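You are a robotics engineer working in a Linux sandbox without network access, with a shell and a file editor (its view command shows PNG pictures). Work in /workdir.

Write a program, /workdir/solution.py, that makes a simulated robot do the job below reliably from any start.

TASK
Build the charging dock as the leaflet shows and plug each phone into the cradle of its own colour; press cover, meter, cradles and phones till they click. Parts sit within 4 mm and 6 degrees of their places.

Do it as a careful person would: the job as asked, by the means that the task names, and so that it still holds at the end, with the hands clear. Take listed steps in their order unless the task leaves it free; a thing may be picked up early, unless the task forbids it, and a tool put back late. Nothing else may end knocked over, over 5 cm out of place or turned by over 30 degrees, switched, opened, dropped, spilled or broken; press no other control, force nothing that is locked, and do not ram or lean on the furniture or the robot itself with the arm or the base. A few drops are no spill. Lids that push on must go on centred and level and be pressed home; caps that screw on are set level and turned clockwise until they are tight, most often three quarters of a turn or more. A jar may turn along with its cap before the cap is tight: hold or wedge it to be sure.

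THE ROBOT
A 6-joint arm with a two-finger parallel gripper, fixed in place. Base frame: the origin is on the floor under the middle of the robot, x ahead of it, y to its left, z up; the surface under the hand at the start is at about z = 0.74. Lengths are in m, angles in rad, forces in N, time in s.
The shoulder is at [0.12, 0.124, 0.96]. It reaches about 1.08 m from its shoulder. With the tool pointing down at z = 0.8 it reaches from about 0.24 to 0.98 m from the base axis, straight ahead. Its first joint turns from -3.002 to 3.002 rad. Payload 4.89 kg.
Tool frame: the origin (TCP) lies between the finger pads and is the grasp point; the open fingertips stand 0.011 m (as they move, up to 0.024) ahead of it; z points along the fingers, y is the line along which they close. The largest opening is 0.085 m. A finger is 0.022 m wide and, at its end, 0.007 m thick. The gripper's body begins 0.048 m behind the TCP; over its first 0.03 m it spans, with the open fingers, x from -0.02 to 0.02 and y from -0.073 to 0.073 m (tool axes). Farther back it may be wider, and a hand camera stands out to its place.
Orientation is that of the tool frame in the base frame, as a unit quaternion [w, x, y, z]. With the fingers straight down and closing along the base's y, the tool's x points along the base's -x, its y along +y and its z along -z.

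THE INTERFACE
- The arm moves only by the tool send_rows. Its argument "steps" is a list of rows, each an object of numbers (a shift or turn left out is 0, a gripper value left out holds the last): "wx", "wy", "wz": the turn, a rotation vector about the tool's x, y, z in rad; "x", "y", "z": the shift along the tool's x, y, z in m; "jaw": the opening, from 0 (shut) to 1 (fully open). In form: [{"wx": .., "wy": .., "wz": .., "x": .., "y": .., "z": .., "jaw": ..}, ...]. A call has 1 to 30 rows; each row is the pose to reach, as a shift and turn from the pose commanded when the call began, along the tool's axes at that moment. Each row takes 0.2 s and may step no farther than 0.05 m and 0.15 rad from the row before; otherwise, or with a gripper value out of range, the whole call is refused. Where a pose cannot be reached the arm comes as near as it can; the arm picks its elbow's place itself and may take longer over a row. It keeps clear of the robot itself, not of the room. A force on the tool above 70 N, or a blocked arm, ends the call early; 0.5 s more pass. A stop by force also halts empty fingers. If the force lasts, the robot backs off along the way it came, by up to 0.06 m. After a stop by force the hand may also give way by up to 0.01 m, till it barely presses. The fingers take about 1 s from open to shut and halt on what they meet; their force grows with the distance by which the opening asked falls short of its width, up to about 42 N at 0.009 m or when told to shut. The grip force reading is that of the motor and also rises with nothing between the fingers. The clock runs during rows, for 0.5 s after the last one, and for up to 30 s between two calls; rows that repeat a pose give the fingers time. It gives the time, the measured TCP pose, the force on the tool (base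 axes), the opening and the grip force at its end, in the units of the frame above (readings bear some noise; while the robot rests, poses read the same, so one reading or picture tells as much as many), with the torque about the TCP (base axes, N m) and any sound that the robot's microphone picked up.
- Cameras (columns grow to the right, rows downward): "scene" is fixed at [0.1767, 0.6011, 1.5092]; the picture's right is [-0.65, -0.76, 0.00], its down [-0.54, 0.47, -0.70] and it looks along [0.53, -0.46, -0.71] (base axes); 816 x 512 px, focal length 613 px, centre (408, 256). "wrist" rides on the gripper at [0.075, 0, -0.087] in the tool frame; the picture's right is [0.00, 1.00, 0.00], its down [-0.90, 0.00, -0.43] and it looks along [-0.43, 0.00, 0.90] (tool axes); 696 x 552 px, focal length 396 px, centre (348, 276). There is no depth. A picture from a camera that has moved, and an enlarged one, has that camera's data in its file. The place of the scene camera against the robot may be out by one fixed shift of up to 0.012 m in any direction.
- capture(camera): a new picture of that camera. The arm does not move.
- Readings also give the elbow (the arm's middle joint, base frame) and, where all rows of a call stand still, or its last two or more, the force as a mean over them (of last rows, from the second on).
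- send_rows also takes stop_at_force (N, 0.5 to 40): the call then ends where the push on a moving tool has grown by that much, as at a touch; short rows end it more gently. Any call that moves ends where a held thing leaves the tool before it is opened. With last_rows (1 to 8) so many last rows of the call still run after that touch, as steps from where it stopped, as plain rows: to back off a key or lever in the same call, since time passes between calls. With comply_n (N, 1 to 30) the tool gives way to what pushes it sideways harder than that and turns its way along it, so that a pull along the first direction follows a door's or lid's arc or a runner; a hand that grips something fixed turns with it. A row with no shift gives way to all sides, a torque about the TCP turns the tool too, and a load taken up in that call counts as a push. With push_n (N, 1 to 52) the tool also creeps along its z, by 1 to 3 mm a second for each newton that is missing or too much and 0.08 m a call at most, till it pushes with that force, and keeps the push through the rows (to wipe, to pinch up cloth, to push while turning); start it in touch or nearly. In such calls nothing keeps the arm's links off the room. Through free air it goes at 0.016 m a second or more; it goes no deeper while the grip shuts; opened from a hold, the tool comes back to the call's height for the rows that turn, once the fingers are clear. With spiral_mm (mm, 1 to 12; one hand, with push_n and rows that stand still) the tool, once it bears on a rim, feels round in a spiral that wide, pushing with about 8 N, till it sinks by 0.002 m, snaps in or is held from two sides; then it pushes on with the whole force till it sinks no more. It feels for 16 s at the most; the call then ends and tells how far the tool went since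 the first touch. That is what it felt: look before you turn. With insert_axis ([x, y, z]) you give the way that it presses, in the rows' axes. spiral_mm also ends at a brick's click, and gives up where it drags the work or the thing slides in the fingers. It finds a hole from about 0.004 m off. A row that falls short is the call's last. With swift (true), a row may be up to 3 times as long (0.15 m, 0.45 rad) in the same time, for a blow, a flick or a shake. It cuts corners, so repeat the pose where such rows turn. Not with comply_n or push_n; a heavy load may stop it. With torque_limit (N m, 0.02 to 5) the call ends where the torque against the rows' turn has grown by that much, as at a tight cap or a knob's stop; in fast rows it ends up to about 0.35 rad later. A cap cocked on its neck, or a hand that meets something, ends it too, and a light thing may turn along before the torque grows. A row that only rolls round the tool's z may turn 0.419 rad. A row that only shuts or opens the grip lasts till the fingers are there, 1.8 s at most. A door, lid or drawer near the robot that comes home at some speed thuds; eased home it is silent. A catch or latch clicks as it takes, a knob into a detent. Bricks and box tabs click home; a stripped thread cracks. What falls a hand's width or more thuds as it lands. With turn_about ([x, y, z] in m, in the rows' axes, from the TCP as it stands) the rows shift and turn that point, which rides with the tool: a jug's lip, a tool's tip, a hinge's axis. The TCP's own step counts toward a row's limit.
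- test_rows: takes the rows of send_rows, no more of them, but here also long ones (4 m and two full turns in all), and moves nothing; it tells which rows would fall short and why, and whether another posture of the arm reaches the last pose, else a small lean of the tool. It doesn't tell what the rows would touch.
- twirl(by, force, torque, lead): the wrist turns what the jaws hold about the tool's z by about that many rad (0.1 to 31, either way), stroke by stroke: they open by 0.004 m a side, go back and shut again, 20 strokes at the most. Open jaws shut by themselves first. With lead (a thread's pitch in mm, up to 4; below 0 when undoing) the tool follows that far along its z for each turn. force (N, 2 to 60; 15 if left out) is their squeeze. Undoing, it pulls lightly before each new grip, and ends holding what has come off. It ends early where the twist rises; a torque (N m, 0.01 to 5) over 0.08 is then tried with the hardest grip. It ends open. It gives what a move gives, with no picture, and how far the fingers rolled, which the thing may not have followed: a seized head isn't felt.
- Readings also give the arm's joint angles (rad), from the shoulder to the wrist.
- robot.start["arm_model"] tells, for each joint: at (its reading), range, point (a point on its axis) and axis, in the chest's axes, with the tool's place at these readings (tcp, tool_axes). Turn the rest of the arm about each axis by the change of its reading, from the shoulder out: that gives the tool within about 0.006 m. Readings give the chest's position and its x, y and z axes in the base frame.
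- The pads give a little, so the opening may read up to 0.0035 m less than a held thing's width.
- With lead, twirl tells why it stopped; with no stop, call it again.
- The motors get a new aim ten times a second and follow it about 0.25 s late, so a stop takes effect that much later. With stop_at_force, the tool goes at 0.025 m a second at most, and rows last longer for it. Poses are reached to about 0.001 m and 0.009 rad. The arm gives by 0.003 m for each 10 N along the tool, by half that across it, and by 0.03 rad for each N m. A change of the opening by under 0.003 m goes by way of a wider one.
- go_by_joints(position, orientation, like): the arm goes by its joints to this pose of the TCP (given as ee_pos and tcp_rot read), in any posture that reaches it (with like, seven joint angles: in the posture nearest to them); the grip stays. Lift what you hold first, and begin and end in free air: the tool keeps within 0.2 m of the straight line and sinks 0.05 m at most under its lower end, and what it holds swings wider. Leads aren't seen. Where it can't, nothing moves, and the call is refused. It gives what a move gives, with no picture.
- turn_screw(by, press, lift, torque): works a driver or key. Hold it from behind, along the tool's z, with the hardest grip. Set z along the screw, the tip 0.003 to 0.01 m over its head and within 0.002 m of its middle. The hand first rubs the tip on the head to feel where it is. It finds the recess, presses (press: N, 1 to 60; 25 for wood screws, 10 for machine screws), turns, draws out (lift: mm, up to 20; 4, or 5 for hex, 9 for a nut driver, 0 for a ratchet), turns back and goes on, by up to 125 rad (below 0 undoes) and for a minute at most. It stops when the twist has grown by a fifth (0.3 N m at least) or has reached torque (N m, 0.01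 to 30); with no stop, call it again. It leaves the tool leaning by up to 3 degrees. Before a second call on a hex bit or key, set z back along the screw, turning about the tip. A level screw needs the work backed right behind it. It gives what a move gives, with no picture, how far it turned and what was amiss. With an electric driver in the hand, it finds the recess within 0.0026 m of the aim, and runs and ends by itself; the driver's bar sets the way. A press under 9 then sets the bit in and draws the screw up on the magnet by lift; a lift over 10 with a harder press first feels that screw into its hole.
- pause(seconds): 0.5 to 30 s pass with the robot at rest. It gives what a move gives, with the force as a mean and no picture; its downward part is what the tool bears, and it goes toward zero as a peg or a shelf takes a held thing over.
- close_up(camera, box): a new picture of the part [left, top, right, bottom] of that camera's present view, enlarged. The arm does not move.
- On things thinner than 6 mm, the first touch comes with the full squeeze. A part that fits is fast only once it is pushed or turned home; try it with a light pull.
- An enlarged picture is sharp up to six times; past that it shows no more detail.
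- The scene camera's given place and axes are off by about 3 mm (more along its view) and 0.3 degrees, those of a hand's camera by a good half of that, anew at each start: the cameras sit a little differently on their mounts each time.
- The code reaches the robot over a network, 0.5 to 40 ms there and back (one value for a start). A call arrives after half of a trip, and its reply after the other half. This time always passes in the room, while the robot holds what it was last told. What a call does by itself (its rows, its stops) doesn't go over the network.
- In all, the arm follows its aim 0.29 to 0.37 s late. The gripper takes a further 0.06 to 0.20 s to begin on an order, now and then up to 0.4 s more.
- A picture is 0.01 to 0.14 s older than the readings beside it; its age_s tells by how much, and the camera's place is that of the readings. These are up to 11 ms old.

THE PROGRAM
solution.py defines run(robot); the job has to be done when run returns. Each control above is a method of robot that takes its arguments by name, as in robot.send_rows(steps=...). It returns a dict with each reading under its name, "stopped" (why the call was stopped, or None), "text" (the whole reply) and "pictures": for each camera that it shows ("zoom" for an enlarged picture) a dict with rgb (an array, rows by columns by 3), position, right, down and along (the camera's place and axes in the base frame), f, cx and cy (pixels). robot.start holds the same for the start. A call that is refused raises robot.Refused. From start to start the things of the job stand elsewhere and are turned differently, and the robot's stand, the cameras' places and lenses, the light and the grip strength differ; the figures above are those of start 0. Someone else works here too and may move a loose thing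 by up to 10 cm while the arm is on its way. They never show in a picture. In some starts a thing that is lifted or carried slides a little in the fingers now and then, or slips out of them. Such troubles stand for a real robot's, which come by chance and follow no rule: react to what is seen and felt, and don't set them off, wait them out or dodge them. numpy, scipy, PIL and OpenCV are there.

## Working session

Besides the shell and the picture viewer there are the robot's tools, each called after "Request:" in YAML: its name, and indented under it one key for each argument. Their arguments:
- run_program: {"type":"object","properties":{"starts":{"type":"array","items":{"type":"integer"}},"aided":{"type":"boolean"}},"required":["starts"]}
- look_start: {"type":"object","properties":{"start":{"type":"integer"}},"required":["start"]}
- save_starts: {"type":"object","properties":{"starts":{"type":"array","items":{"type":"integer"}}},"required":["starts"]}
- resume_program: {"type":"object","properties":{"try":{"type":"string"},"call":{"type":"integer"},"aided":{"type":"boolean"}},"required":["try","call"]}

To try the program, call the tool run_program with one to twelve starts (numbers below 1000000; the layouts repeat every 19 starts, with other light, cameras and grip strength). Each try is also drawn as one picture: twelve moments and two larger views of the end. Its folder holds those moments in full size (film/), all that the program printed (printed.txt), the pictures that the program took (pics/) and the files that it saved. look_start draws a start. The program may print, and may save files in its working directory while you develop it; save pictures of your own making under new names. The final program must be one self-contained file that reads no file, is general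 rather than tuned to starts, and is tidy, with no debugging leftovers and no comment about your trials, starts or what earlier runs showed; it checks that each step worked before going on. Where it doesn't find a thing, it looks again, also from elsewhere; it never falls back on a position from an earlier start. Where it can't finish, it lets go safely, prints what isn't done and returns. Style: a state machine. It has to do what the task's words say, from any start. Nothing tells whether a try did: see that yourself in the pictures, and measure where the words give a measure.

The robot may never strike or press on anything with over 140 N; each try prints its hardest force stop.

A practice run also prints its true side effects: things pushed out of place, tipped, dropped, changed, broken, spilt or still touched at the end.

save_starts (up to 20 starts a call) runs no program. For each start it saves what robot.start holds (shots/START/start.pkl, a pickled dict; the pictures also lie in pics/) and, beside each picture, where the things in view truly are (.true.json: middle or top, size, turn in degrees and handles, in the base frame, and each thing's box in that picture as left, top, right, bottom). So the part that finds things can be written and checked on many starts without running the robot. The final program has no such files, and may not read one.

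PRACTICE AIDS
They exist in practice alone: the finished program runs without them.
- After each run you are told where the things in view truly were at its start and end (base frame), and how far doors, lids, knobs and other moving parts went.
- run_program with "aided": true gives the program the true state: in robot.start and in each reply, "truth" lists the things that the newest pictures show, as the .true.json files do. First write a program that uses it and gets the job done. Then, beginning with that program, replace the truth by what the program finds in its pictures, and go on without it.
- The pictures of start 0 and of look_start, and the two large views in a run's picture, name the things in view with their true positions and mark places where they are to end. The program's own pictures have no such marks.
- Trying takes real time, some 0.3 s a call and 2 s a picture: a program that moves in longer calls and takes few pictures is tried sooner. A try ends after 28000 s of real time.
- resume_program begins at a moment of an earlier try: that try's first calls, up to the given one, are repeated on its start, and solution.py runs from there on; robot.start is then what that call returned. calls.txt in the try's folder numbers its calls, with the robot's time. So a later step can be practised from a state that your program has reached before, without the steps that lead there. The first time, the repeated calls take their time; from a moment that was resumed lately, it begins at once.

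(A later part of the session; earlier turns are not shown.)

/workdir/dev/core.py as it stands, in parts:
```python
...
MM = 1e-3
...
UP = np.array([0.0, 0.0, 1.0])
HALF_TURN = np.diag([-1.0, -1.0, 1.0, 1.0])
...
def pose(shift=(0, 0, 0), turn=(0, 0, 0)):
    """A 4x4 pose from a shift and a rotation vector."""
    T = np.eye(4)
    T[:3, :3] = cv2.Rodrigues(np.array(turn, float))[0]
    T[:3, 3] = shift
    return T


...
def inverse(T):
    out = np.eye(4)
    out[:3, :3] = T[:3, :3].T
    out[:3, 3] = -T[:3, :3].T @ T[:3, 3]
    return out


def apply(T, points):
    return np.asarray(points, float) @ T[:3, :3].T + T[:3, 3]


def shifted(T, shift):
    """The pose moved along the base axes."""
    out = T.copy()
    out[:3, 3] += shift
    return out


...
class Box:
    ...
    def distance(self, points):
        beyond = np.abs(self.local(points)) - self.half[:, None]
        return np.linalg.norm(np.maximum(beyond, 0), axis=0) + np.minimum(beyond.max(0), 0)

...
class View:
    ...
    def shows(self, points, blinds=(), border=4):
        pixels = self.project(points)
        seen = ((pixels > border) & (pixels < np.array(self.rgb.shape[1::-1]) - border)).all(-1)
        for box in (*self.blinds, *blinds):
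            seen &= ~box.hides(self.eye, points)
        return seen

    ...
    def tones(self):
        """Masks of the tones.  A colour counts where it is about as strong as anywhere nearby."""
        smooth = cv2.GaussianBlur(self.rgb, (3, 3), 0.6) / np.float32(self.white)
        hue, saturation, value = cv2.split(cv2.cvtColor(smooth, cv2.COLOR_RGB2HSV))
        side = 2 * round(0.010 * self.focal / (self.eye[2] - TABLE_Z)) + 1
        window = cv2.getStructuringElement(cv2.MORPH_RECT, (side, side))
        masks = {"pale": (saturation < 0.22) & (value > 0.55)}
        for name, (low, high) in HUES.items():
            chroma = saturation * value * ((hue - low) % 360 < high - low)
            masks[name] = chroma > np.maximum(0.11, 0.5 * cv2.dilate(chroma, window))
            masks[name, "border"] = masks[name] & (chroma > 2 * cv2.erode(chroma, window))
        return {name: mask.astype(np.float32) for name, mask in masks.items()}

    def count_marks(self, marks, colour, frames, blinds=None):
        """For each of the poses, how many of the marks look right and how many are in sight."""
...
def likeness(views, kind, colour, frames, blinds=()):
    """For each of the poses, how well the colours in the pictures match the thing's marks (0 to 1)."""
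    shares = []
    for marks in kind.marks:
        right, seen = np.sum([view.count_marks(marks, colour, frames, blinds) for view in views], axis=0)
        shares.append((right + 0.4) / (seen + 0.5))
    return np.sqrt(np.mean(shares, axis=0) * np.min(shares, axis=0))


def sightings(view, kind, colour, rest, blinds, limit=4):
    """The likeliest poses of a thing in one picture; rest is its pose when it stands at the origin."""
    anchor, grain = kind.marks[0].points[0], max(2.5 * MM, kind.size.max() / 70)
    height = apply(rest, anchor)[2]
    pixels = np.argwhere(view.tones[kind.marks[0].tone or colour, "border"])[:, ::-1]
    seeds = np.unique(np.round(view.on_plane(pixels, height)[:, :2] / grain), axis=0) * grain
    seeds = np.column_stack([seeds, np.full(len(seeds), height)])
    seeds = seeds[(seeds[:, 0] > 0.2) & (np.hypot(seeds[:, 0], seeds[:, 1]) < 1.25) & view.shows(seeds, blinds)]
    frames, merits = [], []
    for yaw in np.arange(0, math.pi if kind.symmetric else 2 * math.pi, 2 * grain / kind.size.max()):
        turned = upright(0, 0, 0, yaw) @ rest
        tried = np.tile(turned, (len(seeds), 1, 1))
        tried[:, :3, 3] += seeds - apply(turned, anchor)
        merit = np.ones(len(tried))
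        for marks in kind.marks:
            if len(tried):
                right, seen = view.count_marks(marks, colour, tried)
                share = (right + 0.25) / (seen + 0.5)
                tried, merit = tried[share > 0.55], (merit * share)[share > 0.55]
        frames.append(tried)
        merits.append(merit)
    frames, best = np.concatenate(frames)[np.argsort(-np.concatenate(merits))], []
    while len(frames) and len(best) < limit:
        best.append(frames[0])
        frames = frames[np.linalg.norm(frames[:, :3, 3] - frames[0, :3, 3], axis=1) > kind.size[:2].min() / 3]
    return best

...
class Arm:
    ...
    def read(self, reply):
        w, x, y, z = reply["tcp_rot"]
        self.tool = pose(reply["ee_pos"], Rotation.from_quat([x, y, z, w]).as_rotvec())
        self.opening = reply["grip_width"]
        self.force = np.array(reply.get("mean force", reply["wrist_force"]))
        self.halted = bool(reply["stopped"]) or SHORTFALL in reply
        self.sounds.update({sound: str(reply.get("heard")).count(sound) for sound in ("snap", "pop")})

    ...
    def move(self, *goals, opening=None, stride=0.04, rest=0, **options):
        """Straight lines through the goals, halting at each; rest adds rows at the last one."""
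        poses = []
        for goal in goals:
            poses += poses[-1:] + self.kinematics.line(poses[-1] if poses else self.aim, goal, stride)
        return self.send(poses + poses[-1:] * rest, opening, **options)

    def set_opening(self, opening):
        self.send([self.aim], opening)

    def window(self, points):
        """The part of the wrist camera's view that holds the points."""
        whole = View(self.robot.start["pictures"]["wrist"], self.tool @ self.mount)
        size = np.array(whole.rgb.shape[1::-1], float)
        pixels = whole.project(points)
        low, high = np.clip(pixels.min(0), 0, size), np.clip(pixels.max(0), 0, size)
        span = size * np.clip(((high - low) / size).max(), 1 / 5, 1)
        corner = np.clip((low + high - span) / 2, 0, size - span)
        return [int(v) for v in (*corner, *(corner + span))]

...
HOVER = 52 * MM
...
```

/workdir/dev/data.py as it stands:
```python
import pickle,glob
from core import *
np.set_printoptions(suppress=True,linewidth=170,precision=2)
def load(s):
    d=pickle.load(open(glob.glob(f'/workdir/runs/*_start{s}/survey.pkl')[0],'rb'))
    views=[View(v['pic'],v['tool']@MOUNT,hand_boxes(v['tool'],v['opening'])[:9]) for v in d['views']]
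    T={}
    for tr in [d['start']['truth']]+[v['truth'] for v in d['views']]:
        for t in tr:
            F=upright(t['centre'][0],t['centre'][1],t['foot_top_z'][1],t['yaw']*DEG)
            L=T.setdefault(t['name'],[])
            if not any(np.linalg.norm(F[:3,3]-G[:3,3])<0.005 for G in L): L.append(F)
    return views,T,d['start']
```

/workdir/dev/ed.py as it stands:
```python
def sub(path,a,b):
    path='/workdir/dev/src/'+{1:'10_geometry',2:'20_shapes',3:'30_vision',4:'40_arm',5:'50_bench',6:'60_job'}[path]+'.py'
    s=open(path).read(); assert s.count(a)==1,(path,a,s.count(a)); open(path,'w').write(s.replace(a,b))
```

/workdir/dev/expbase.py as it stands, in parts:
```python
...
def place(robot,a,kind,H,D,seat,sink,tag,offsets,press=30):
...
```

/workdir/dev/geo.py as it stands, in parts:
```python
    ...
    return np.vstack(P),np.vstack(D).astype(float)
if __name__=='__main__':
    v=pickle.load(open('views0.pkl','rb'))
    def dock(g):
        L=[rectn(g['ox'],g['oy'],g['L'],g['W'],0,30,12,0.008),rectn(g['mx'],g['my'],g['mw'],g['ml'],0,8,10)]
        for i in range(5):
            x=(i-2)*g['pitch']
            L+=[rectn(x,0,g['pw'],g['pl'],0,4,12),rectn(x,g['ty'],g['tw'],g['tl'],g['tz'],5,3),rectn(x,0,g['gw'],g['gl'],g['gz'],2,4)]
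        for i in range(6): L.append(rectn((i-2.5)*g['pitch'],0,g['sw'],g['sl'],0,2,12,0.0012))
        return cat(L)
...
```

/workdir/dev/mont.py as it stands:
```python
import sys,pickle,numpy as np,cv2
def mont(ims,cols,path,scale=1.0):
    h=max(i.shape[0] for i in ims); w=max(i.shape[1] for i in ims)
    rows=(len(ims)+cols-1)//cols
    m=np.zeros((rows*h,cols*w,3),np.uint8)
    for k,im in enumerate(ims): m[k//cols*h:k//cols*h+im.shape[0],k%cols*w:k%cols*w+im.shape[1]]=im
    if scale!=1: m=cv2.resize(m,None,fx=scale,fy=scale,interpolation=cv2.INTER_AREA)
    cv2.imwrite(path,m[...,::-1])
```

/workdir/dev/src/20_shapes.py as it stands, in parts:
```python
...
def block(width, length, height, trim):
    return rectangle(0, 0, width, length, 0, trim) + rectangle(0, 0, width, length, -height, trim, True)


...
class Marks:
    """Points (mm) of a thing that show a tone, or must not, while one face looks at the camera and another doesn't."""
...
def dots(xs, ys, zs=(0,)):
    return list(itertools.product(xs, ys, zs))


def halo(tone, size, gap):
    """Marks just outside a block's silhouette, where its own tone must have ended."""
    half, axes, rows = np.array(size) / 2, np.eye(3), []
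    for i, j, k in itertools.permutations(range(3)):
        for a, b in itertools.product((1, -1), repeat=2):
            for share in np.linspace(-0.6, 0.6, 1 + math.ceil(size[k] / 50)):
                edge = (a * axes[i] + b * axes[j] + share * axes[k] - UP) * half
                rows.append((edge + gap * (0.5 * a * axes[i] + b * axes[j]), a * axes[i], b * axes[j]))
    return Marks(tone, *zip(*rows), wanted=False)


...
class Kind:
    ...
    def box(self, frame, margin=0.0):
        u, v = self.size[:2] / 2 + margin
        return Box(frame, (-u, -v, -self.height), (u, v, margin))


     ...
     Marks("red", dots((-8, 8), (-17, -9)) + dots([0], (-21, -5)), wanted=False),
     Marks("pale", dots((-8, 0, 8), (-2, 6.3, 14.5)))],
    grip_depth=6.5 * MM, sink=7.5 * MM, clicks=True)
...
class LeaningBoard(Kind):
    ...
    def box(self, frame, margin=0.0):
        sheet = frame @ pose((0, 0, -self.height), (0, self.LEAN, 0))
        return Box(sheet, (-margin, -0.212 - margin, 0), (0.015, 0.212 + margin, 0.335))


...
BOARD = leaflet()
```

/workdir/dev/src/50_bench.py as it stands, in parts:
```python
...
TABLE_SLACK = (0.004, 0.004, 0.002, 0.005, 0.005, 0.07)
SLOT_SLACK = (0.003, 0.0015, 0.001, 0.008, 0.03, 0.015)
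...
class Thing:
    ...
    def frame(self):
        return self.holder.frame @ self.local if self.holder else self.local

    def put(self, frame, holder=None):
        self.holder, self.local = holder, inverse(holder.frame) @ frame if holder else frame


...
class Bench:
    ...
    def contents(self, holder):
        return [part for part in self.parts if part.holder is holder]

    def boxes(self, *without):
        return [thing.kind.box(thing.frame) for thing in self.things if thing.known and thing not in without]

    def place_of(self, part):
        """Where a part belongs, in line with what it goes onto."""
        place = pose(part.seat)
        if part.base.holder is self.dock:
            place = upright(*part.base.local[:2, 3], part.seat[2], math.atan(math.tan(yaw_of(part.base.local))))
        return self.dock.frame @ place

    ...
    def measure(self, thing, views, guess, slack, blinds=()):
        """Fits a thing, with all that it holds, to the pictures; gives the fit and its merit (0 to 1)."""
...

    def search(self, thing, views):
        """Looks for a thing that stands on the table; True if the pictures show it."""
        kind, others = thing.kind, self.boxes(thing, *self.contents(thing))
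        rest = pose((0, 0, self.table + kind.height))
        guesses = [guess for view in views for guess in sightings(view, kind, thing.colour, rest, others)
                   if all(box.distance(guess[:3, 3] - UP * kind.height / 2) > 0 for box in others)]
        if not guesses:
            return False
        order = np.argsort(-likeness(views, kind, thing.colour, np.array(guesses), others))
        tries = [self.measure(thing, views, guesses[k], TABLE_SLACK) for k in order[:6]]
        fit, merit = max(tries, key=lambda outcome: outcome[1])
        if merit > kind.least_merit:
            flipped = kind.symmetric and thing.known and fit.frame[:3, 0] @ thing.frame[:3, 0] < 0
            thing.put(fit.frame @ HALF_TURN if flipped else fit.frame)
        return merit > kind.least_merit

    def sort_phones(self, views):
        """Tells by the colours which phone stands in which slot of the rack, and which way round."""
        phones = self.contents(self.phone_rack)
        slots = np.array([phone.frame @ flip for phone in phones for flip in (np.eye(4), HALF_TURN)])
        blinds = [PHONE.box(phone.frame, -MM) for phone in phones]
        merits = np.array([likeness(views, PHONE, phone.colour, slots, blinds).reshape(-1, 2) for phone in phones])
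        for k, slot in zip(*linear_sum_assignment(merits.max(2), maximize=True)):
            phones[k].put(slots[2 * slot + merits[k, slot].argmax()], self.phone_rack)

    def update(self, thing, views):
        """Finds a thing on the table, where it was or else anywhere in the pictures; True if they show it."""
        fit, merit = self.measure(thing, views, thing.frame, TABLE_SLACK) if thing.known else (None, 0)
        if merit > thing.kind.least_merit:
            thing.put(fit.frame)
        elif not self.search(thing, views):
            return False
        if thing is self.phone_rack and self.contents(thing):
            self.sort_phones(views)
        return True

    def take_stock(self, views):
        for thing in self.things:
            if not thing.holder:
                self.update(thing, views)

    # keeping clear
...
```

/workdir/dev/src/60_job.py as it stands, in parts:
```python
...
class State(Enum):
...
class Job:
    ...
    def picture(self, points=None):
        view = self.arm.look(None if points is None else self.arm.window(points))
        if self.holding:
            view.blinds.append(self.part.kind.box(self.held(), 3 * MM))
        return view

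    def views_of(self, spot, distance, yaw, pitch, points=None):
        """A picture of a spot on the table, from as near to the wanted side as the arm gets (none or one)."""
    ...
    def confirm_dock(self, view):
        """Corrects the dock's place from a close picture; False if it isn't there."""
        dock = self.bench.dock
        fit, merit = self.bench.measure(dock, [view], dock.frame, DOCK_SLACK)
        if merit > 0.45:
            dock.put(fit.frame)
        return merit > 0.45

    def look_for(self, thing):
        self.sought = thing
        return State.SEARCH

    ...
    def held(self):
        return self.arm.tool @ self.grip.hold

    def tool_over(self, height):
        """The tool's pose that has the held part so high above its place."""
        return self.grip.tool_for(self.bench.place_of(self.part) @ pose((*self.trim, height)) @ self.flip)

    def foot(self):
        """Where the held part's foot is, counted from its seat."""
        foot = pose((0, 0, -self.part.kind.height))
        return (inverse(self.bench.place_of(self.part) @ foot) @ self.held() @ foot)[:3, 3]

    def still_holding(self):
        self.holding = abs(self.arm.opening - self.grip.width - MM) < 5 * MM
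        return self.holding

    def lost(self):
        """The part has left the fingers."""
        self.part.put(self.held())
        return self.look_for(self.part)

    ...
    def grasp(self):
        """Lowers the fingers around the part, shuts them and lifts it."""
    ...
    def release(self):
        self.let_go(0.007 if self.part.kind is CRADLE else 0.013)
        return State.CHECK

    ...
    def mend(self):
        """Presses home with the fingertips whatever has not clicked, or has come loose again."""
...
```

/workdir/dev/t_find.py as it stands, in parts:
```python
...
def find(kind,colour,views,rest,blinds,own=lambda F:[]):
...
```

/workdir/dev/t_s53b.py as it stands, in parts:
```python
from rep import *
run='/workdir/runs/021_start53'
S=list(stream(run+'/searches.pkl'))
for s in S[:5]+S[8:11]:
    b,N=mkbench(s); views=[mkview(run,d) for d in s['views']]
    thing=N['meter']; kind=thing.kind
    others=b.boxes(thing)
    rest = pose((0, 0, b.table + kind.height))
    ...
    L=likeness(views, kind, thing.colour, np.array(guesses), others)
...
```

```bash
cd /workdir/dev && ls *.py | tr '\n' ' '; cat t_plan.py; cat mk.sh ed.py summ.py
```

```text
col.py core.py data.py dbg.py ed.py exp1.py exp2.py exp3.py exp4.py exp5.py exp6.py exp7.py exp8.py expbase.py fitlib.py geo.py geo2.py gr.py leaf.py mont.py mot.py rep.py sheet.py stats.py summ.py t_aim.py t_find.py t_meas.py t_ph.py t_plan.py t_prof.py t_s53.py t_s53b.py t_tones.py from data import *
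from mont import mont
import sys,time
for s in map(int,sys.argv[1:]):
    views,T,st=load(s); w=white_of(views)
    for v in views: v.white=w
    K=Kinematics(st); b=Bench(K); t0=time.time()
    b.take_stock(views)
    line=f'{s} ({time.time()-t0:.0f}s) missing {[t.name for t in b.things if not t.known]} board {b.board.frame[:2,3]} {yaw_of(b.board.frame)/DEG:.1f}' if b.board.known else f'{s} no board'
    for t in b.things:
        n={'dock':'dock base','cover':'module cover','meter':'current meter'}.get(t.name,t.name.replace('phone','mended phone'))
        if n in T and t.known:
            e=np.linalg.norm((t.frame-T[n][0])[:3,3])*1000; a=wrap(yaw_of(t.frame)-yaw_of(T[n][0])); a=math.asin(math.sin(a)) if t.kind.symmetric else a
            if e>6 or abs(a)>.05: line+=f' BAD {t.name} {e:.0f} {a/DEG:.0f}'
    pickle.dump(b,open(f'/tmp/bench{s}.pkl','wb'))
    t0=time.time()
    for p in b.parts:
        if not p.known: continue
        r=b.choose_grip(p)
        if r is None: line+=f'\n    {p.name}: NO GRIP at {p.frame[:2,3]} yaw {yaw_of(p.frame)/DEG:.0f}'; p.put(b.place_of(p),b.dock); continue
        g,flip=r; place=b.place_of(p)@flip; tool=g.tool_for(p.frame); yaw,lean=split_turn(tool)
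        c=apply(inverse(g.hold),(0,0,fingertip(g.width)-p.kind.grip_depth/2))
        if abs(lean).max()>.01 or np.hypot(*c[:2])>.001 or g.width<.01: line+=f'\n    {p.name}: w {g.width*1000:.0f} yaw {yaw/DEG:.0f} lean {lean[:2]} shift {c[:2]*1000}'
        p.put(place,b.dock)
    print(line,f'\n    plan {time.time()-t0:.0f}s',flush=True)
    line=''
    for stage in range(5):
        for p in b.phones[stage+1:]: p.put(np.eye(4)@pose((0,0,-1)),b.phone_rack)
        for p in b.phones[:stage+1]: p.put(b.place_of(p),b.dock)
        line+=f' {len(b.pokes(b.phones[stage].base))}/{len(b.pokes(b.phones[stage]))}'
    print('    pokes',line,'cover',len(b.pokes(b.parts[1])),'meter',len(b.pokes(b.parts[2])),flush=True)
cd /workdir/dev; cat src/*.py > core.py; cat core.py dbg.py "$@" > ../solution.py; python -m py_compile ../solution.py
def sub(path,a,b):
    path='/workdir/dev/src/'+{1:'10_geometry',2:'20_shapes',3:'30_vision',4:'40_arm',5:'50_bench',6:'60_job'}[path]+'.py'
    s=open(path).read(); assert s.count(a)==1,(path,a,s.count(a)); open(path,'w').write(s.replace(a,b))
import re,glob,sys,collections
for r in sys.argv[1:]:
  for f in sorted(glob.glob(f'../runs/{r}_start*/log.txt')):
    C=collections.OrderedDict(); part='-'
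    for l in open(f):
        m=re.match(r'\[\d+ t=\d+\] (\w+) ?(.*)',l)
        if m:
            if m.group(1)=='LOCATE': part=m.group(2).strip()
            C.setdefault(part,collections.Counter())[m.group(1)]+=1
        elif '>>' in l:
            for k in('pop','STOPPED','out of reach','thud','left the','slid','slip'):
                if k in l: C[part][k]+=l.count(k)
        elif 'REFUSED' in l: C[part]['REFUSED']+=1
    out=[]
    for p,c in C.items():
        x=[f'{k[:4]}{v}' for k,v in c.items() if (v>1 and k not in('PRESS',) and not(k=='LOCATE' and v==2)) or k in('SEARCH','PARK','MEND','pop','STOPPED','out of reach','thud','REFUSED') or(k=='SURVEY' and p!='-')]
        if x: out.append(''.join(w[:3] for w in p.split())+':'+','.join(x))
    print(f.split('/')[2],' '.join(out))
```

```bash
cd /workdir/dev && cp -r src src_v2 && cat > e1.py <<'E'
from ed import sub
# glare
sub(3,'''    """For each of the poses, how well the colours in the pictures match the thing's marks (0 to 1)."""
    shares = []
    for marks in kind.marks:
        right, seen = np.sum([view.count_marks(marks, colour, frames, blinds) for view in views], axis=0)
        shares.append((right + 0.4) / (seen + 0.5))
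''','''    """For each of the poses, how well the colours in the pictures match the thing's marks (0 to 1).

    Glare can blank a glossy face in some of the pictures, so those that agree count for more.
    """
    shares = []
    for marks in kind.marks:
        right, seen = np.stack([view.count_marks(marks, colour, frames, blinds) for view in views], axis=1)
        trust = 0.2 + right / np.maximum(seen, 1)
        share = (trust * right).sum(0) / np.maximum((trust * seen).sum(0), 1e-9)
        shares.append((share * seen.sum(0) + 0.4) / (seen.sum(0) + 0.5))
''')
sub(3,'''masks = {"pale": (saturation < 0.22) & (value > 0.55)}''','''masks = {"pale": (saturation < 0.22) & (value > 0.55), "dark": value < 0.42}''')
sub(3,'''    seeds = seeds[(seeds[:, 0] > 0.2) & (np.hypot(seeds[:, 0], seeds[:, 1]) < 1.25) & view.shows(seeds, blinds)]
''','''    near = np.hypot(seeds[:, 0], seeds[:, 1]) < (1.25 if kind is BOARD else 1.08)
    seeds = seeds[(seeds[:, 0] > 0.2) & near & view.shows(seeds, blinds)]
''')
sub(2,'''def halo(tone, size, gap):''','''def walls(tone, size):
    """Marks halfway up the four walls of a block."""
    half, normals = np.array(size) / 2, np.array([(1, 0, 0), (-1, 0, 0), (0, 1, 0), (0, -1, 0)])
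    rows = [((normal + share * np.cross(normal, UP) - UP) * half, normal) for normal in normals for share in (-0.4, 0.4)]
    return Marks(tone, *zip(*rows))


def halo(tone, size, gap):''')
sub(2,'''     Marks("pale", dots((-8, 0, 8), (-2, 6.3, 14.5)))],''','''     Marks("pale", dots((-8, 0, 8), (-2, 6.3, 14.5))), walls("dark", (30, 44, 16))],''')
E
python e1.py && sh mk.sh && OMP_NUM_THREADS=1 python t_s53b.py | head -40; cat t_find.py; cat data.py
```

```text
11 5 3
    [460.8 111.5 754.3] 60 L 0.89 sup 0.82 merit 0.74 [0.23, 0.94, 0.97, 0.23]
    [460.8 111.5 754.3] 60 L 0.89 sup 0.82 merit 0.74 [0.23, 0.94, 0.97, 0.23]
    [467.   99.  753.8] 146 L 0.67 sup 0.46 merit 0.10 [0.19, 0.24, 0.36, 0.22]
23 11 4
    [460.8 111.5 754.3] 60 L 0.89 sup 0.82 merit 0.74 [0.23, 0.94, 0.97, 0.23]
    [460.8 111.5 754.3] 60 L 0.89 sup 0.82 merit 0.74 [0.23, 0.94, 0.97, 0.23]
    [467.   99.  753.8] 146 L 0.67 sup 0.46 merit 0.10 [0.19, 0.24, 0.36, 0.22]
    [680.   74.8 755. ] 169 L 0.45 sup 0.32 merit 0.12 [0.43, 0.32, 0.32, 0.15, 0.37, 0.14]
33 16 11
    [460.8 111.1 754.3] 60 L 0.92 sup 0.87 merit 0.84 [0.23, 0.97, 0.97, 0.23, 0.98, 0.98, 0.98]
    [460.8 111.1 754.3] 60 L 0.92 sup 0.87 merit 0.84 [0.23, 0.97, 0.97, 0.23, 0.98, 0.98, 0.98]
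    [460.8 111.1 754.3] 60 L 0.92 sup 0.87 merit 0.84 [0.23, 0.97, 0.97, 0.23, 0.98, 0.98, 0.98]
    [460.8 111.1 754.3] 60 L 0.91 sup 0.87 merit 0.84 [0.23, 0.97, 0.97, 0.23, 0.98, 0.98, 0.98]
    [460.8 111.1 754.3] 60 L 0.91 sup 0.87 merit 0.84 [0.23, 0.97, 0.97, 0.23, 0.98, 0.98, 0.98]
    [464.9 100.7 755.3] 125 L 0.65 sup 0.46 merit 0.13 [0.18, 0.27, 0.4, 0.21, 0.22, 0.29, 0.48]
43 16 12
    [460.3 110.  753.9] 60 L 0.92 sup 0.81 merit 0.77 [0.23, 0.91, 0.97, 0.23, 0.98, 0.98, 0.96]
    [460.3 110.  753.9] 60 L 0.92 sup 0.81 merit 0.77 [0.23, 0.91, 0.97, 0.23, 0.98, 0.98, 0.96]
    [460.3 110.  753.9] 60 L 0.92 sup 0.81 merit 0.77 [0.23, 0.91, 0.97, 0.23, 0.98, 0.98, 0.96]
    [460.3 110.  754. ] 59 L 0.85 sup 0.81 merit 0.78 [0.23, 0.95, 0.97, 0.23, 0.98, 0.98, 0.96]
    [460.3 110.  753.9] 60 L 0.77 sup 0.81 merit 0.77 [0.23, 0.91, 0.97, 0.23, 0.98, 0.98, 0.96]
    [465.2 114.1 753.8] 25 L 0.67 sup 0.44 merit 0.31 [0.22, 0.27, 0.64, 0.21, 0.81, 0.64]
98 5 3
    [459.8 111.  755.3] 59 L 0.90 sup 0.89 merit 0.79 [0.23, 0.67, 0.97, 0.23]
    [459.8 111.  755.3] 59 L 0.90 sup 0.89 merit 0.79 [0.23, 0.67, 0.97, 0.23]
    [465.6  98.8 753.8] 147 L 0.67 sup 0.49 merit 0.09 [0.19, 0.27, 0.21, 0.22]
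124 5 3
    [459.9 110.4 754.2] 59 L 0.85 sup 0.85 merit 0.77 [0.23, 0.89, 0.97, 0.23]
    [459.9 110.4 754.1] 60 L 0.84 sup 0.87 merit 0.79 [0.23, 0.9, 0.97, 0.23]
    [464.5  98.9 753.3] 145 L 0.64 sup 0.44 merit 0.09 [0.19, 0.18, 0.35, 0.22]
136 11 3
    [459.9 110.4 754.2] 59 L 0.85 sup 0.85 merit 0.77 [0.23, 0.89, 0.97, 0.23]
    [459.9 110.4 754.1] 60 L 0.84 sup 0.87 merit 0.79 [0.23, 0.9, 0.97, 0.23]
    [464.5  98.9 753.3] 145 L 0.64 sup 0.44 merit 0.09 [0.19, 0.18, 0.35, 0.22]
146 16 13
    [460.  110.2 753.4] 60 L 0.90 sup 0.90 merit 0.86 [0.23, 0.94, 0.97, 0.23, 0.97, 0.9, 0.98]
    [460.  110.2 753.4] 60 L 0.90 sup 0.90 merit 0.86 [0.23, 0.94, 0.97, 0.23, 0.97, 0.9, 0.98]
    [460.1 110.2 753.4] 60 L 0.89 sup 0.89 merit 0.85 [0.23, 0.94, 0.97, 0.23, 0.97, 0.91, 0.98]
    [460.  110.2 753.4] 59 L 0.85 sup 0.90 merit 0.86 [0.23, 0.93, 0.97, 0.23, 0.98, 0.97, 0.98]
from data import *
from mont import mont
import sys,time
def find(kind,colour,views,rest,blinds,own=lambda F:[]):
    G=[g for v in views for g in sightings(v,kind,colour,rest,blinds)]
    G=[g for g in G if all(b.distance(apply(g,[[0,0,-kind.height/2]]))[0]>0 for b in blinds)]
    if not G: return []
    G=np.array(G); L=likeness(views,kind,colour,G,blinds); out=[]
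    for g in G[np.argsort(-L)]:
        if any(np.linalg.norm(g[:3,3]-o[3][:3,3])<0.004 and abs(math.sin(yaw_of(g)-yaw_of(o[3])))<0.1 for o in out): continue
        bl=blinds+own(g)
        f=fit_edges(views,kind.edges,g,[.004,.004,.002,.005,.005,.07] if kind is not BOARD else [.005,.005,.005,.04,.01,.04],bl)
        out.append((likeness(views,kind,colour,f.frame[None],bl)[0],f.support,f.seen,f.frame))
        if len(out)>=5: break
    return sorted(out,key=lambda o:-o[0]*o[1])
def plates(kind,n,pitch,rise):
    return lambda F:[kind.box(F@pose(((i-(n-1)/2)*pitch,0,rise)),0.003) for i in range(n)]
for s in map(int,sys.argv[1:]):
    views,T,_=load(s); w=white_of(views)
    for v in views: v.white=w
    blinds=[]; line=f'{s}: '; t0=time.time(); ims=[np.clip(v.rgb,0,255).astype(np.uint8) for v in views]
    for name,kind,colour in [('board',BOARD,None),('prack',PHONE_RACK,None),('drack',DIVIDER_RACK,None),('dock base',DOCK,None),('power module',MODULE,None),('module cover',COVER,None),('current meter',METER,None)]+[(c+' cradle',CRADLE,c) for c in COLOURS]:
        rest=pose((0,0,0.741+kind.height)) if kind is not BOARD else pose((0,0,0.741+0.144),(0,BOARD_LEAN,0))
        own={'prack':plates(PHONE,5,.04,.119),'drack':plates(DIVIDER,6,.032,.063)}.get(name,lambda F:[])
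        out=find(kind,colour,views,rest,blinds,own)
        if not out: line+=f'\n   {name} NONE'; continue
        l,sup,seen,F=out[0]
        other=[o for o in out if np.linalg.norm(o[3][:3,3]-F[:3,3])>0.02]
        err=''
        tf=None
        if name in T: tf=T[name][0]
        if name=='prack': tf=T['red mended phone'][0]
        if name=='drack': tf=T['divider'][0].copy(); tf[:3,3]=np.mean([t[:3,3] for t in T['divider']],0)
        if tf is not None:
            e=np.linalg.norm((F-tf)[:2,3])*1000; a=wrap(yaw_of(F)-yaw_of(tf)); a=math.asin(math.sin(a)) if kind.symmetric else a
            err=f'err {e:.0f} {a/DEG:.0f}'+(' BAD' if e>5 or abs(a)>0.06 else '')
        if 'BAD' in err or l<0.75 or sup<0.5 or (other and other[0][0]*other[0][1]>0.7*l*sup):
            line+=f'\n   {name} l {l:.2f} sup {sup:.2f} seen {seen:.2f} {err} '+(f'next {other[0][0]:.2f} {other[0][1]:.2f}' if other else '')
        if l<0.8: line+=' '+str([tuple(np.sum([v.count_marks(m,colour,F[None],blinds) for v in views],0)[:,0].round(1).tolist()) for m in kind.marks])
        if kind is BOARD: line+=f' [board {F[:3,3]*1000} yaw {yaw_of(F)/DEG:.1f} lean {math.acos(F[2,2])/DEG:.1f}]'
        for v,im in zip(views,ims):
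            for u in v.outline(kind.edges,F,blinds+own(F))[1]: cv2.circle(im,(int(u[0]*16),int(u[1]*16)),14,(255,0,255),-1,cv2.LINE_AA,4)
        blinds=blinds+[kind.box(F)]+own(F)
    print(line,'  (%.1fs)'%(time.time()-t0),flush=True)
    mont(ims,3,f'/tmp/f{s}.png',0.9)
import pickle,glob
from core import *
np.set_printoptions(suppress=True,linewidth=170,precision=2)
def load(s):
    d=pickle.load(open(glob.glob(f'/workdir/runs/*_start{s}/survey.pkl')[0],'rb'))
    views=[View(v['pic'],v['tool']@MOUNT,hand_boxes(v['tool'],v['opening'])[:9]) for v in d['views']]
    T={}
    for tr in [d['start']['truth']]+[v['truth'] for v in d['views']]:
        for t in tr:
            F=upright(t['centre'][0],t['centre'][1],t['foot_top_z'][1],t['yaw']*DEG)
            L=T.setdefault(t['name'],[])
            if not any(np.linalg.norm(F[:3,3]-G[:3,3])<0.005 for G in L): L.append(F)
    return views,T,d['start']
```

```bash
cd /workdir/dev && cat stats.py; python stats.py 021
```

```text
import re,glob,sys,numpy as np,collections
np.set_printoptions(suppress=True,precision=1,linewidth=190)
D=collections.defaultdict(list)
for f in sum((glob.glob(f'../runs/{r}_start*/log.txt') or glob.glob(f'../runs/{r}_start*/printed.txt') for r in sys.argv[1:]),[]):
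    st=None;part=''
    for l in open(f):
        m=re.match(r'\[\d+ t=\d+\] (\w+) ?(.*)',l)
        if m:
            st=m.group(1)
            if st=='LOCATE': part=m.group(2).strip()
            continue
        m=re.match(r'\s+fit (m\d+) d= (.*?) \[(.*?)\] merit (\S+) sup (\S+) seen (\S+)',l)
        if m:
            k=lambda n:'divider' if 'div' in n else n.split()[-1]
            name=k(m.group(2)); v=[*map(float,m.group(3).split()),*map(float,m.groups()[3:])]
            if name=='phone' and st=='LOCATE' and v[6]<0.3*v[7]: continue
            D[st,name+('/'+k(part) if name=='dock' else '')].append((v,f.split('/')[2][4:]+':'+m.group(1)))
for k in sorted(D):
    A=np.array([v for v,_ in D[k]]); w=A[:,6].argmin()
    print('%-7s %-13s n%3d'%(*k,len(A)),'mean',A[:,:6].mean(0),'sd',A[:,:6].std(0),'merit %.2f min %.2f (%s) seen %.2f'%(np.median(A[:,6]),A[w,6],D[k][w][1],np.median(A[:,8])))
ALIGN   cover         n 20 mean [-0.4  0.1  0.   3.  -2.9 -2.3] sd [ 0.8  0.4  0.4  8.4 12.4  3.3] merit 0.71 min 0.63 (start47:m009) seen 0.72
ALIGN   cradle        n 90 mean [-0.1 -0.  -0.1  0.3  0.4 -1. ] sd [ 0.8  0.3  0.9 10.8  4.7  3.9] merit 0.86 min 0.59 (start49:m021) seen 0.65
ALIGN   divider       n108 mean [-0.1  0.  -0.7 -1.   0.1 -0.1] sd [ 1.   0.7  1.8  5.8 19.4  5.3] merit 0.91 min 0.57 (start51:m082) seen 0.61
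ALIGN   dock/cover    n 10 mean [ 0.1  0.1  0.  -0.1  0.   0.2] sd [0.2 0.2 0.2 0.4 0.2 0.6] merit 0.82 min 0.75 (start55:m008) seen 0.47
ALIGN   dock/cradle   n 45 mean [ 0.   0.   0.  -0.1 -0.  -0.1] sd [0.1 0.2 0.1 0.3 0.2 0.4] merit 0.85 min 0.73 (start49:m038) seen 0.50
ALIGN   dock/divider  n 54 mean [-0.   0.  -0.   0.   0.1  0.1] sd [0.2 0.3 0.2 0.3 0.4 0.7] merit 0.74 min 0.58 (start47:m080) seen 0.25
ALIGN   dock/meter    n  9 mean [-0.   0.  -0.2  0.2 -0.2 -0.2] sd [0.2 0.1 0.2 0.6 0.2 1.6] merit 0.85 min 0.83 (start47:m014) seen 0.48
ALIGN   dock/module   n 10 mean [-0.1 -0.1  0.  -0.3 -0.   0.1] sd [0.1 0.2 0.1 0.6 0.1 0.7] merit 0.83 min 0.82 (start55:m002) seen 0.50
ALIGN   dock/phone    n 44 mean [-0.1  0.   0.  -0.1  0.1 -0.2] sd [0.2 0.3 0.1 0.2 0.2 1.5] merit 0.68 min 0.54 (start54:m105) seen 0.18
ALIGN   meter         n 18 mean [-0.   0.2 -0.3  0.3  0.1  0.3] sd [0.9 0.3 0.5 5.  3.6 2.4] merit 0.75 min 0.58 (start55:m018) seen 0.64
ALIGN   module        n 20 mean [ 0.3 -0.1 -0.4  3.4 -0.4  2.9] sd [1.  0.3 1.7 5.4 2.7 3. ] merit 0.82 min 0.77 (start48:m003) seen 0.67
ALIGN   phone         n 88 mean [ 0.9  0.3 -0.5  2.   8.4 -1.5] sd [0.5 0.9 1.4 3.7 7.  3.1] merit 0.78 min 0.57 (start52:m112) seen 0.61
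CHECK   cover         n 10 mean [-0.1  0.   0.   1.1  0.2  0.8] sd [0.3 0.3 0.1 2.4 1.3 2. ] merit 0.98 min 0.98 (start51:m012) seen 0.75
CHECK   cradle        n 45 mean [ 0.   0.   0.1  0.4 -0.2 -0.1] sd [0.  0.1 0.2 1.1 0.9 2.2] merit 0.98 min 0.83 (start47:m030) seen 0.66
CHECK   divider       n 54 mean [ 0.7 -0.  -0.1  0.   5.9  0.8] sd [ 3.5  0.3  0.5  0.8 35.3  1.8] merit 0.95 min 0.85 (start47:m060) seen 0.46
CHECK   dock/cover    n 10 mean [ 0.1 -0.1  0.1 -0.1 -0.  -0.8] sd [0.2 0.2 0.2 0.3 0.1 0.7] merit 0.82 min 0.81 (start51:m011) seen 0.39
CHECK   dock/cradle   n 45 mean [-0.  -0.1  0.  -0.  -0.1  0.1] sd [0.2 0.2 0.1 0.3 0.2 1.1] merit 0.85 min 0.74 (start49:m047) seen 0.52
CHECK   dock/divider  n 54 mean [ 0.  -0.  -0.   0.   0.1 -0. ] sd [0.1 0.1 0.1 0.3 0.3 0.6] merit 0.78 min 0.33 (start50:m084) seen 0.30
CHECK   dock/meter    n  9 mean [-0.1 -0.1  0.   0.2 -0.1 -0. ] sd [0.2 0.3 0.2 0.3 0.2 1.3] merit 0.85 min 0.82 (start55:m019) seen 0.49
CHECK   dock/module   n 10 mean [ 0.  -0.   0.1 -0.2 -0.1  0.1] sd [0.2 0.1 0.1 0.4 0.1 0.4] merit 0.82 min 0.79 (start54:m005) seen 0.46
CHECK   dock/phone    n 44 mean [ 0.1 -0.  -0.1 -0.1 -0.   0.4] sd [0.2 0.2 0.1 0.3 0.2 1.3] merit 0.65 min 0.53 (start54:m115) seen 0.17
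CHECK   meter         n  9 mean [ 0.   0.1  0.6  0.2 -0.3  1.1] sd [0.2 0.5 0.3 0.8 2.1 1.5] merit 0.97 min 0.76 (start55:m020) seen 0.63
CHECK   module        n 10 mean [ 0.1 -0.   0.5  0.5 -0.9 -0.5] sd [0.4 0.3 0.2 1.1 1.6 1.8] merit 0.99 min 0.99 (start51:m006) seen 0.59
CHECK   phone         n 44 mean [-0.2  0.  -0.1  0.2 -5.2  0.8] sd [0.4 0.3 0.5 1.4 5.2 3.4] merit 0.83 min 0.54 (start48:m114) seen 0.47
LOCATE  cover         n 10 mean [-0.4 -0.2 -0.3  1.2  0.1  1.6] sd [0.8 0.8 0.5 1.  0.7 2.8] merit 0.96 min 0.91 (start56:m007) seen 0.75
LOCATE  cradle        n 48 mean [-0.2  0.3 -0.5  0.1  0.   1.3] sd [0.9 0.8 0.9 0.6 0.  9. ] merit 0.97 min 0.03 (start54:m044) seen 0.69
LOCATE  divider       n 54 mean [-0.4 -0.2 -0.1 -0.3 -1.9  1.3] sd [ 3.4  0.6  0.6  1.3 31.   2.4] merit 0.97 min 0.74 (start50:m062) seen 0.46
LOCATE  meter         n 11 mean [-0.3 -0.4  0.2  0.1  0.1  0.5] sd [0.7 0.7 0.9 0.3 0.1 6.6] merit 0.90 min 0.00 (start55:m014) seen 0.70
LOCATE  module        n 10 mean [-0.2  0.2 -0.1  0.1 -0.3 -0.6] sd [0.8 0.6 0.4 0.5 0.5 2.8] merit 0.99 min 0.94 (start52:m001) seen 0.67
LOCATE  phone         n 64 mean [ 0.4  0.1 -0.1 -0.1 -1.4 -0.2] sd [0.8 0.6 0.3 1.6 6.  1.9] merit 0.71 min 0.23 (start49:m092) seen 0.46
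```

```bash
cd /workdir/dev && cat > e2.py <<'E'
from ed import sub
import re
def between(n,a,b,new):
    path='/workdir/dev/src/'+{1:'10_geometry',2:'20_shapes',3:'30_vision',4:'40_arm',5:'50_bench',6:'60_job'}[n]+'.py'
    s=open(path).read(); i=s.index(a); j=s.index(b,i); open(path,'w').write(s[:i]+new+s[j:])
if __name__=='__main__':
  sub(4,'''        self.opening = reply["grip_width"]
''','''        self.opening, self.squeeze = reply["grip_width"], reply["gripper_force"]
''')
  sub(4,'''    def window(self, points):''','''    def ease_grip(self, width, squeeze):
        """Lessens the full squeeze on a thing of that width; it grows in step with the opening that is missing."""
        self.set_opening(width - 9 * MM * squeeze / max(self.squeeze, squeeze))

    def window(self, points):''')
  between(5,'    def search(self, thing, views):','    def sort_phones','''    def find(self, thing, views, guesses, holder=None):
        """Takes the best of the guesses for a thing's pose; True if the pictures bear it out."""
        tries = [self.measure(thing, views, guess, SLOT_SLACK if holder else TABLE_SLACK) for guess in guesses]
        fit, merit = max(tries, key=lambda outcome: outcome[1], default=(None, 0))
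        if merit > thing.kind.least_merit:
            flipped = thing.kind.symmetric and thing.known and fit.frame[:3, 0] @ thing.frame[:3, 0] < 0
            thing.put(fit.frame @ HALF_TURN if flipped else fit.frame, holder)
        return merit > thing.kind.least_merit

    def search(self, thing, views, level):
        """Looks all over the pictures for a thing that stands at that level; True if they show it."""
        kind, others = thing.kind, self.boxes(thing, *self.contents(thing))
        rest = pose((0, 0, level + kind.height))
        guesses = [guess for view in views for guess in sightings(view, kind, thing.colour, rest, others)
                   if all(box.distance(guess[:3, 3] - UP * kind.height / 2) > 0 for box in others)]
        guesses = np.reshape(guesses, (-1, 4, 4))
        order = np.argsort(-likeness(views, kind, thing.colour, guesses, others)) if len(guesses) else []
        return self.find(thing, views, guesses[order[:6]])

''')
  between(5,'    def update(self, thing, views):','    def take_stock','''    def update(self, thing, views):
        """Finds a thing where it was, or else on the table; True if the pictures show it."""
        if thing.holder is self.phone_rack:
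            self.sort_phones(views)
        found = (thing.known and self.find(thing, views, [thing.frame], thing.holder)
                 or self.search(thing, views, self.table))
        if found and thing is self.phone_rack and self.contents(thing):
            self.sort_phones(views)
        return found

    def recover(self, part, views):
        """Finds a part that may have fallen: also in its seat, or on top of the dock."""
        return (self.find(part, views, [self.place_of(part)], self.dock) or self.update(part, views)
                or self.search(part, views, self.dock.frame[2, 3]))

''')
E
python e2.py; grep -n "def sort_phones" -A8 src/50_bench.py
```

```text
144:    def sort_phones(self, views):
145-        """Tells by the colours which phone stands in which slot of the rack, and which way round."""
146-        phones = self.contents(self.phone_rack)
147-        slots = np.array([phone.frame @ flip for phone in phones for flip in (np.eye(4), HALF_TURN)])
148-        blinds = [PHONE.box(phone.frame, -MM) for phone in phones]
149-        merits = np.array([likeness(views, PHONE, phone.colour, slots, blinds).reshape(-1, 2) for phone in phones])
150-        for k, slot in zip(*linear_sum_assignment(merits.max(2), maximize=True)):
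151-            phones[k].put(slots[2 * slot + merits[k, slot].argmax()], self.phone_rack)
152-
```

```bash
cd /workdir/dev && cat > e3.py <<'E'
from ed import sub
from e2 import between
sub(5,'''        found = (thing.known and self.find(thing, views, [thing.frame], thing.holder)
                 or self.search(thing, views, self.table))
''','''        found = (thing.known and self.find(thing, views, [thing.frame], thing.holder)
                 or not thing.holder and self.search(thing, views, self.table))
''')
sub(5,'''                or self.search(part, views, self.dock.frame[2, 3]))''','''                or not part.holder and self.search(part, views, self.dock.frame[2, 3]))''')
sub(6,'''    AIM = auto()
''','''    AIM = auto()
    INSERT = auto()
''')
sub(6,'''GAP = 3 * MM
''','''GAP = 3 * MM
LIGHT_SQUEEZE = 3.5
''')
sub(6,'''        self.part = self.sought = self.grip = None
''','''        self.part = self.grip = self.sought = self.last_seen = None
''')
sub(6,'''        self.weight = 0.0
''','''        self.weight = self.snaps = 0
''')
sub(6,'''    def look_for(self, thing):
        self.sought = thing
''','''    def look_for(self, thing, last_seen=None):
        self.sought, self.last_seen = thing, thing.frame if last_seen is None else last_seen
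''')
between(6,'    def lost(self):','    def let_go','''    def lost(self):
        """The part has left the fingers."""
        return self.look_for(self.part, self.held())

    def lower(self, heights):
        """Steps the part down, yielding to the walls of its seat; gives the next state once it clicks or bears."""
        arm, kind = self.arm, self.part.kind
        lever = np.linalg.norm(apply(self.grip.hold, (0, 0, -kind.height)))
        give = 0.7 * (0.15 * MM + 0.03 * lever ** 2)
        for height in heights:
            arm.move(self.tool_over(height), rest=2)
            push, left = arm.force[2] - self.weight, self.foot()[2]
            if arm.sounds["snap"] > self.snaps:
                return State.RELEASE
            if not self.still_holding():
                return self.lost()
            if push > 5 and left > kind.sink / 2 + 1.5 * MM:
                return State.AIM
            if push > (18 if kind.clicks or left > 2 * MM else 5):
                return State.RELEASE if left < 2 * MM else State.ALIGN
            side = (arm.force @ self.bench.dock.frame[:3, :3])[:2]
            self.trim = self.trim + give * (side - np.clip(side, -0.5, 0.5))
        return None

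''')
sub(6,'''        if merit < (0.35 if self.visits[State.SEARCH] else part.kind.least_merit):
''','''        if merit < part.kind.least_merit and not (self.sought is part and fit.support > 0.45):
''')
between(6,'    def search(self):','    def grasp(self):','''    def search(self):
        """Looks from several sides around the place where a thing was last seen, and then everywhere."""
        thing, bench, spot = self.sought, self.bench, self.last_seen[:3, 3]
        seek, views = bench.update if thing is bench.dock else bench.recover, []
        for side in (0, 1.0, -1.0):
            views += self.views_of(spot, 0.42, math.atan2(spot[1], spot[0]) + side, 0.2)
            if len(views) > bool(thing.holder) and seek(thing, views):
                return State.MEND if thing.holder is bench.dock else State.CHOOSE
        if not thing.holder:
            thing.put(None)
        return State.SURVEY

''')
sub(6,'''        arm.move(shifted(tool, UP * HOVER))
        return State.LOCATE
''','''        arm.move(shifted(tool, UP * HOVER))
        return State.LOCATE if self.visits[State.GRASP] % 3 else State.SURVEY
''')
sub(6,'''        if not self.confirm_dock(self.picture()) and not self.visits[State.SEARCH]:''','''        if not self.confirm_dock(self.picture()) and self.sought is not self.bench.dock:''')
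sub(6,'''        fit, merit = max((self.bench.measure(part, [view], self.held(), slack * wider) for wider in (1, 3)),
                         key=lambda outcome: outcome[1])
        self.grip.hold = inverse(arm.tool) @ fit.frame
''','''        fit, _ = max((self.bench.measure(part, [view], self.held(), slack * wider) for wider in (1, 3)),
                     key=lambda outcome: outcome[1])
        if fit.support > 0.4:
            self.grip.hold = inverse(arm.tool) @ fit.frame
''')
between(6,'        self.weight = arm.force[2]','    def release(self):','''        self.weight, self.snaps = arm.force[2], arm.sounds["snap"]
        return State.INSERT if self.still_holding() else self.lost()

    def insert(self):
        """Feels the part into its seat, till just short of the floor."""
        return self.lower(np.arange(self.part.kind.sink - 3.5 * MM, 2 * MM, -4 * MM)) or State.PRESS

    def press(self):
        """Presses the part home.

        The jerk of a latch against a firm grip can unlatch the part underneath, so there a light grip comes first.
        """
        heights = np.arange(1, -15, -1.5) * MM
        if self.part.base.kind.clicks:
            self.arm.ease_grip(self.grip.width, LIGHT_SQUEEZE)
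            outcome, heights = self.lower(heights[:6]), heights[6:]
            if outcome is State.RELEASE:
                return outcome
            self.arm.set_opening(0)
            if outcome:
                return outcome
        return self.lower(heights) or State.ALIGN

''')
between(6,'        fit, merit = bench.measure(part, [view], place, SLOT_SLACK)','    def mend(self):','''        fit, merit = bench.measure(part, [view], place, SLOT_SLACK)
        if fit.support < 0.4:
            return self.look_for(part)
        exact = merit > 0.8 and part.kind.height < 0.05 and math.dist(fit.frame[:3, 3], place[:3, 3]) < 1.5 * MM
        part.put(fit.frame if exact else place, bench.dock)
        return State.MEND

''')
E
python e3.py; sed -n '/def clicks_missing/,/def poke/p;/def choose(self)/,/def locate/p;/def release/,$p' src/60_job.py
```

```text
    def clicks_missing(self):
        return sum(part.kind.clicks for part in self.done) - self.arm.sounds["snap"] + self.arm.sounds["pop"]

    def poke(self, part):
    def choose(self):
        """Takes the leaflet's next part."""
        if self.holding:
            return State.CARRY
        part = next((part for part in self.bench.parts if part not in self.done), None)
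        if part is not self.part:
            self.part, self.visits = part, Counter()
        if part is None:
            return State.FINISH
        return State.LOCATE if part.known else State.SURVEY

    def locate(self):
    def release(self):
        self.let_go(0.007 if self.part.kind is CRADLE else 0.013)
        return State.CHECK

    def check(self):
        """Looks whether the part sits in its place."""
        part, bench = self.part, self.bench
        view, place = self.picture(), bench.place_of(part) @ self.flip
        part.put(place)
        self.confirm_dock(view)
        place = bench.place_of(part) @ self.flip
        fit, merit = bench.measure(part, [view], place, SLOT_SLACK)
        if fit.support < 0.4:
            return self.look_for(part)
        exact = merit > 0.8 and part.kind.height < 0.05 and math.dist(fit.frame[:3, 3], place[:3, 3]) < 1.5 * MM
        part.put(fit.frame if exact else place, bench.dock)
        return State.MEND

    def mend(self):
        """Presses home with the fingertips whatever has not clicked, or has come loose again."""
        part = self.part
        suspects = [part.base, part] if self.arm.sounds["pop"] else [part, part.base]
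        for suspect in dict.fromkeys(suspects + self.done[::-1]):
            if suspect.kind.clicks and self.clicks_missing() > 0:
                self.poke(suspect)
        if self.clicks_missing() > 0:
            self.doubts.append(f"no click was heard for the {part.name}")
        self.arm.sounds = Counter(snap=sum(part.kind.clicks for part in self.done))
        return State.CHOOSE

    def finish(self):
        """Empties the hand, takes it clear and tells what is left."""
        if self.holding:
            self.set_down()
        self.rise(0.08)
        left = [part.name for part in self.bench.parts if part not in self.done]
        print("Not done: " + ", ".join(left) if left else "The dock is built and the phones are plugged in.")
        for doubt in self.doubts:
            print("Unsure: " + doubt)
        return State.DONE


def run(robot):
    Job(robot).run()
```

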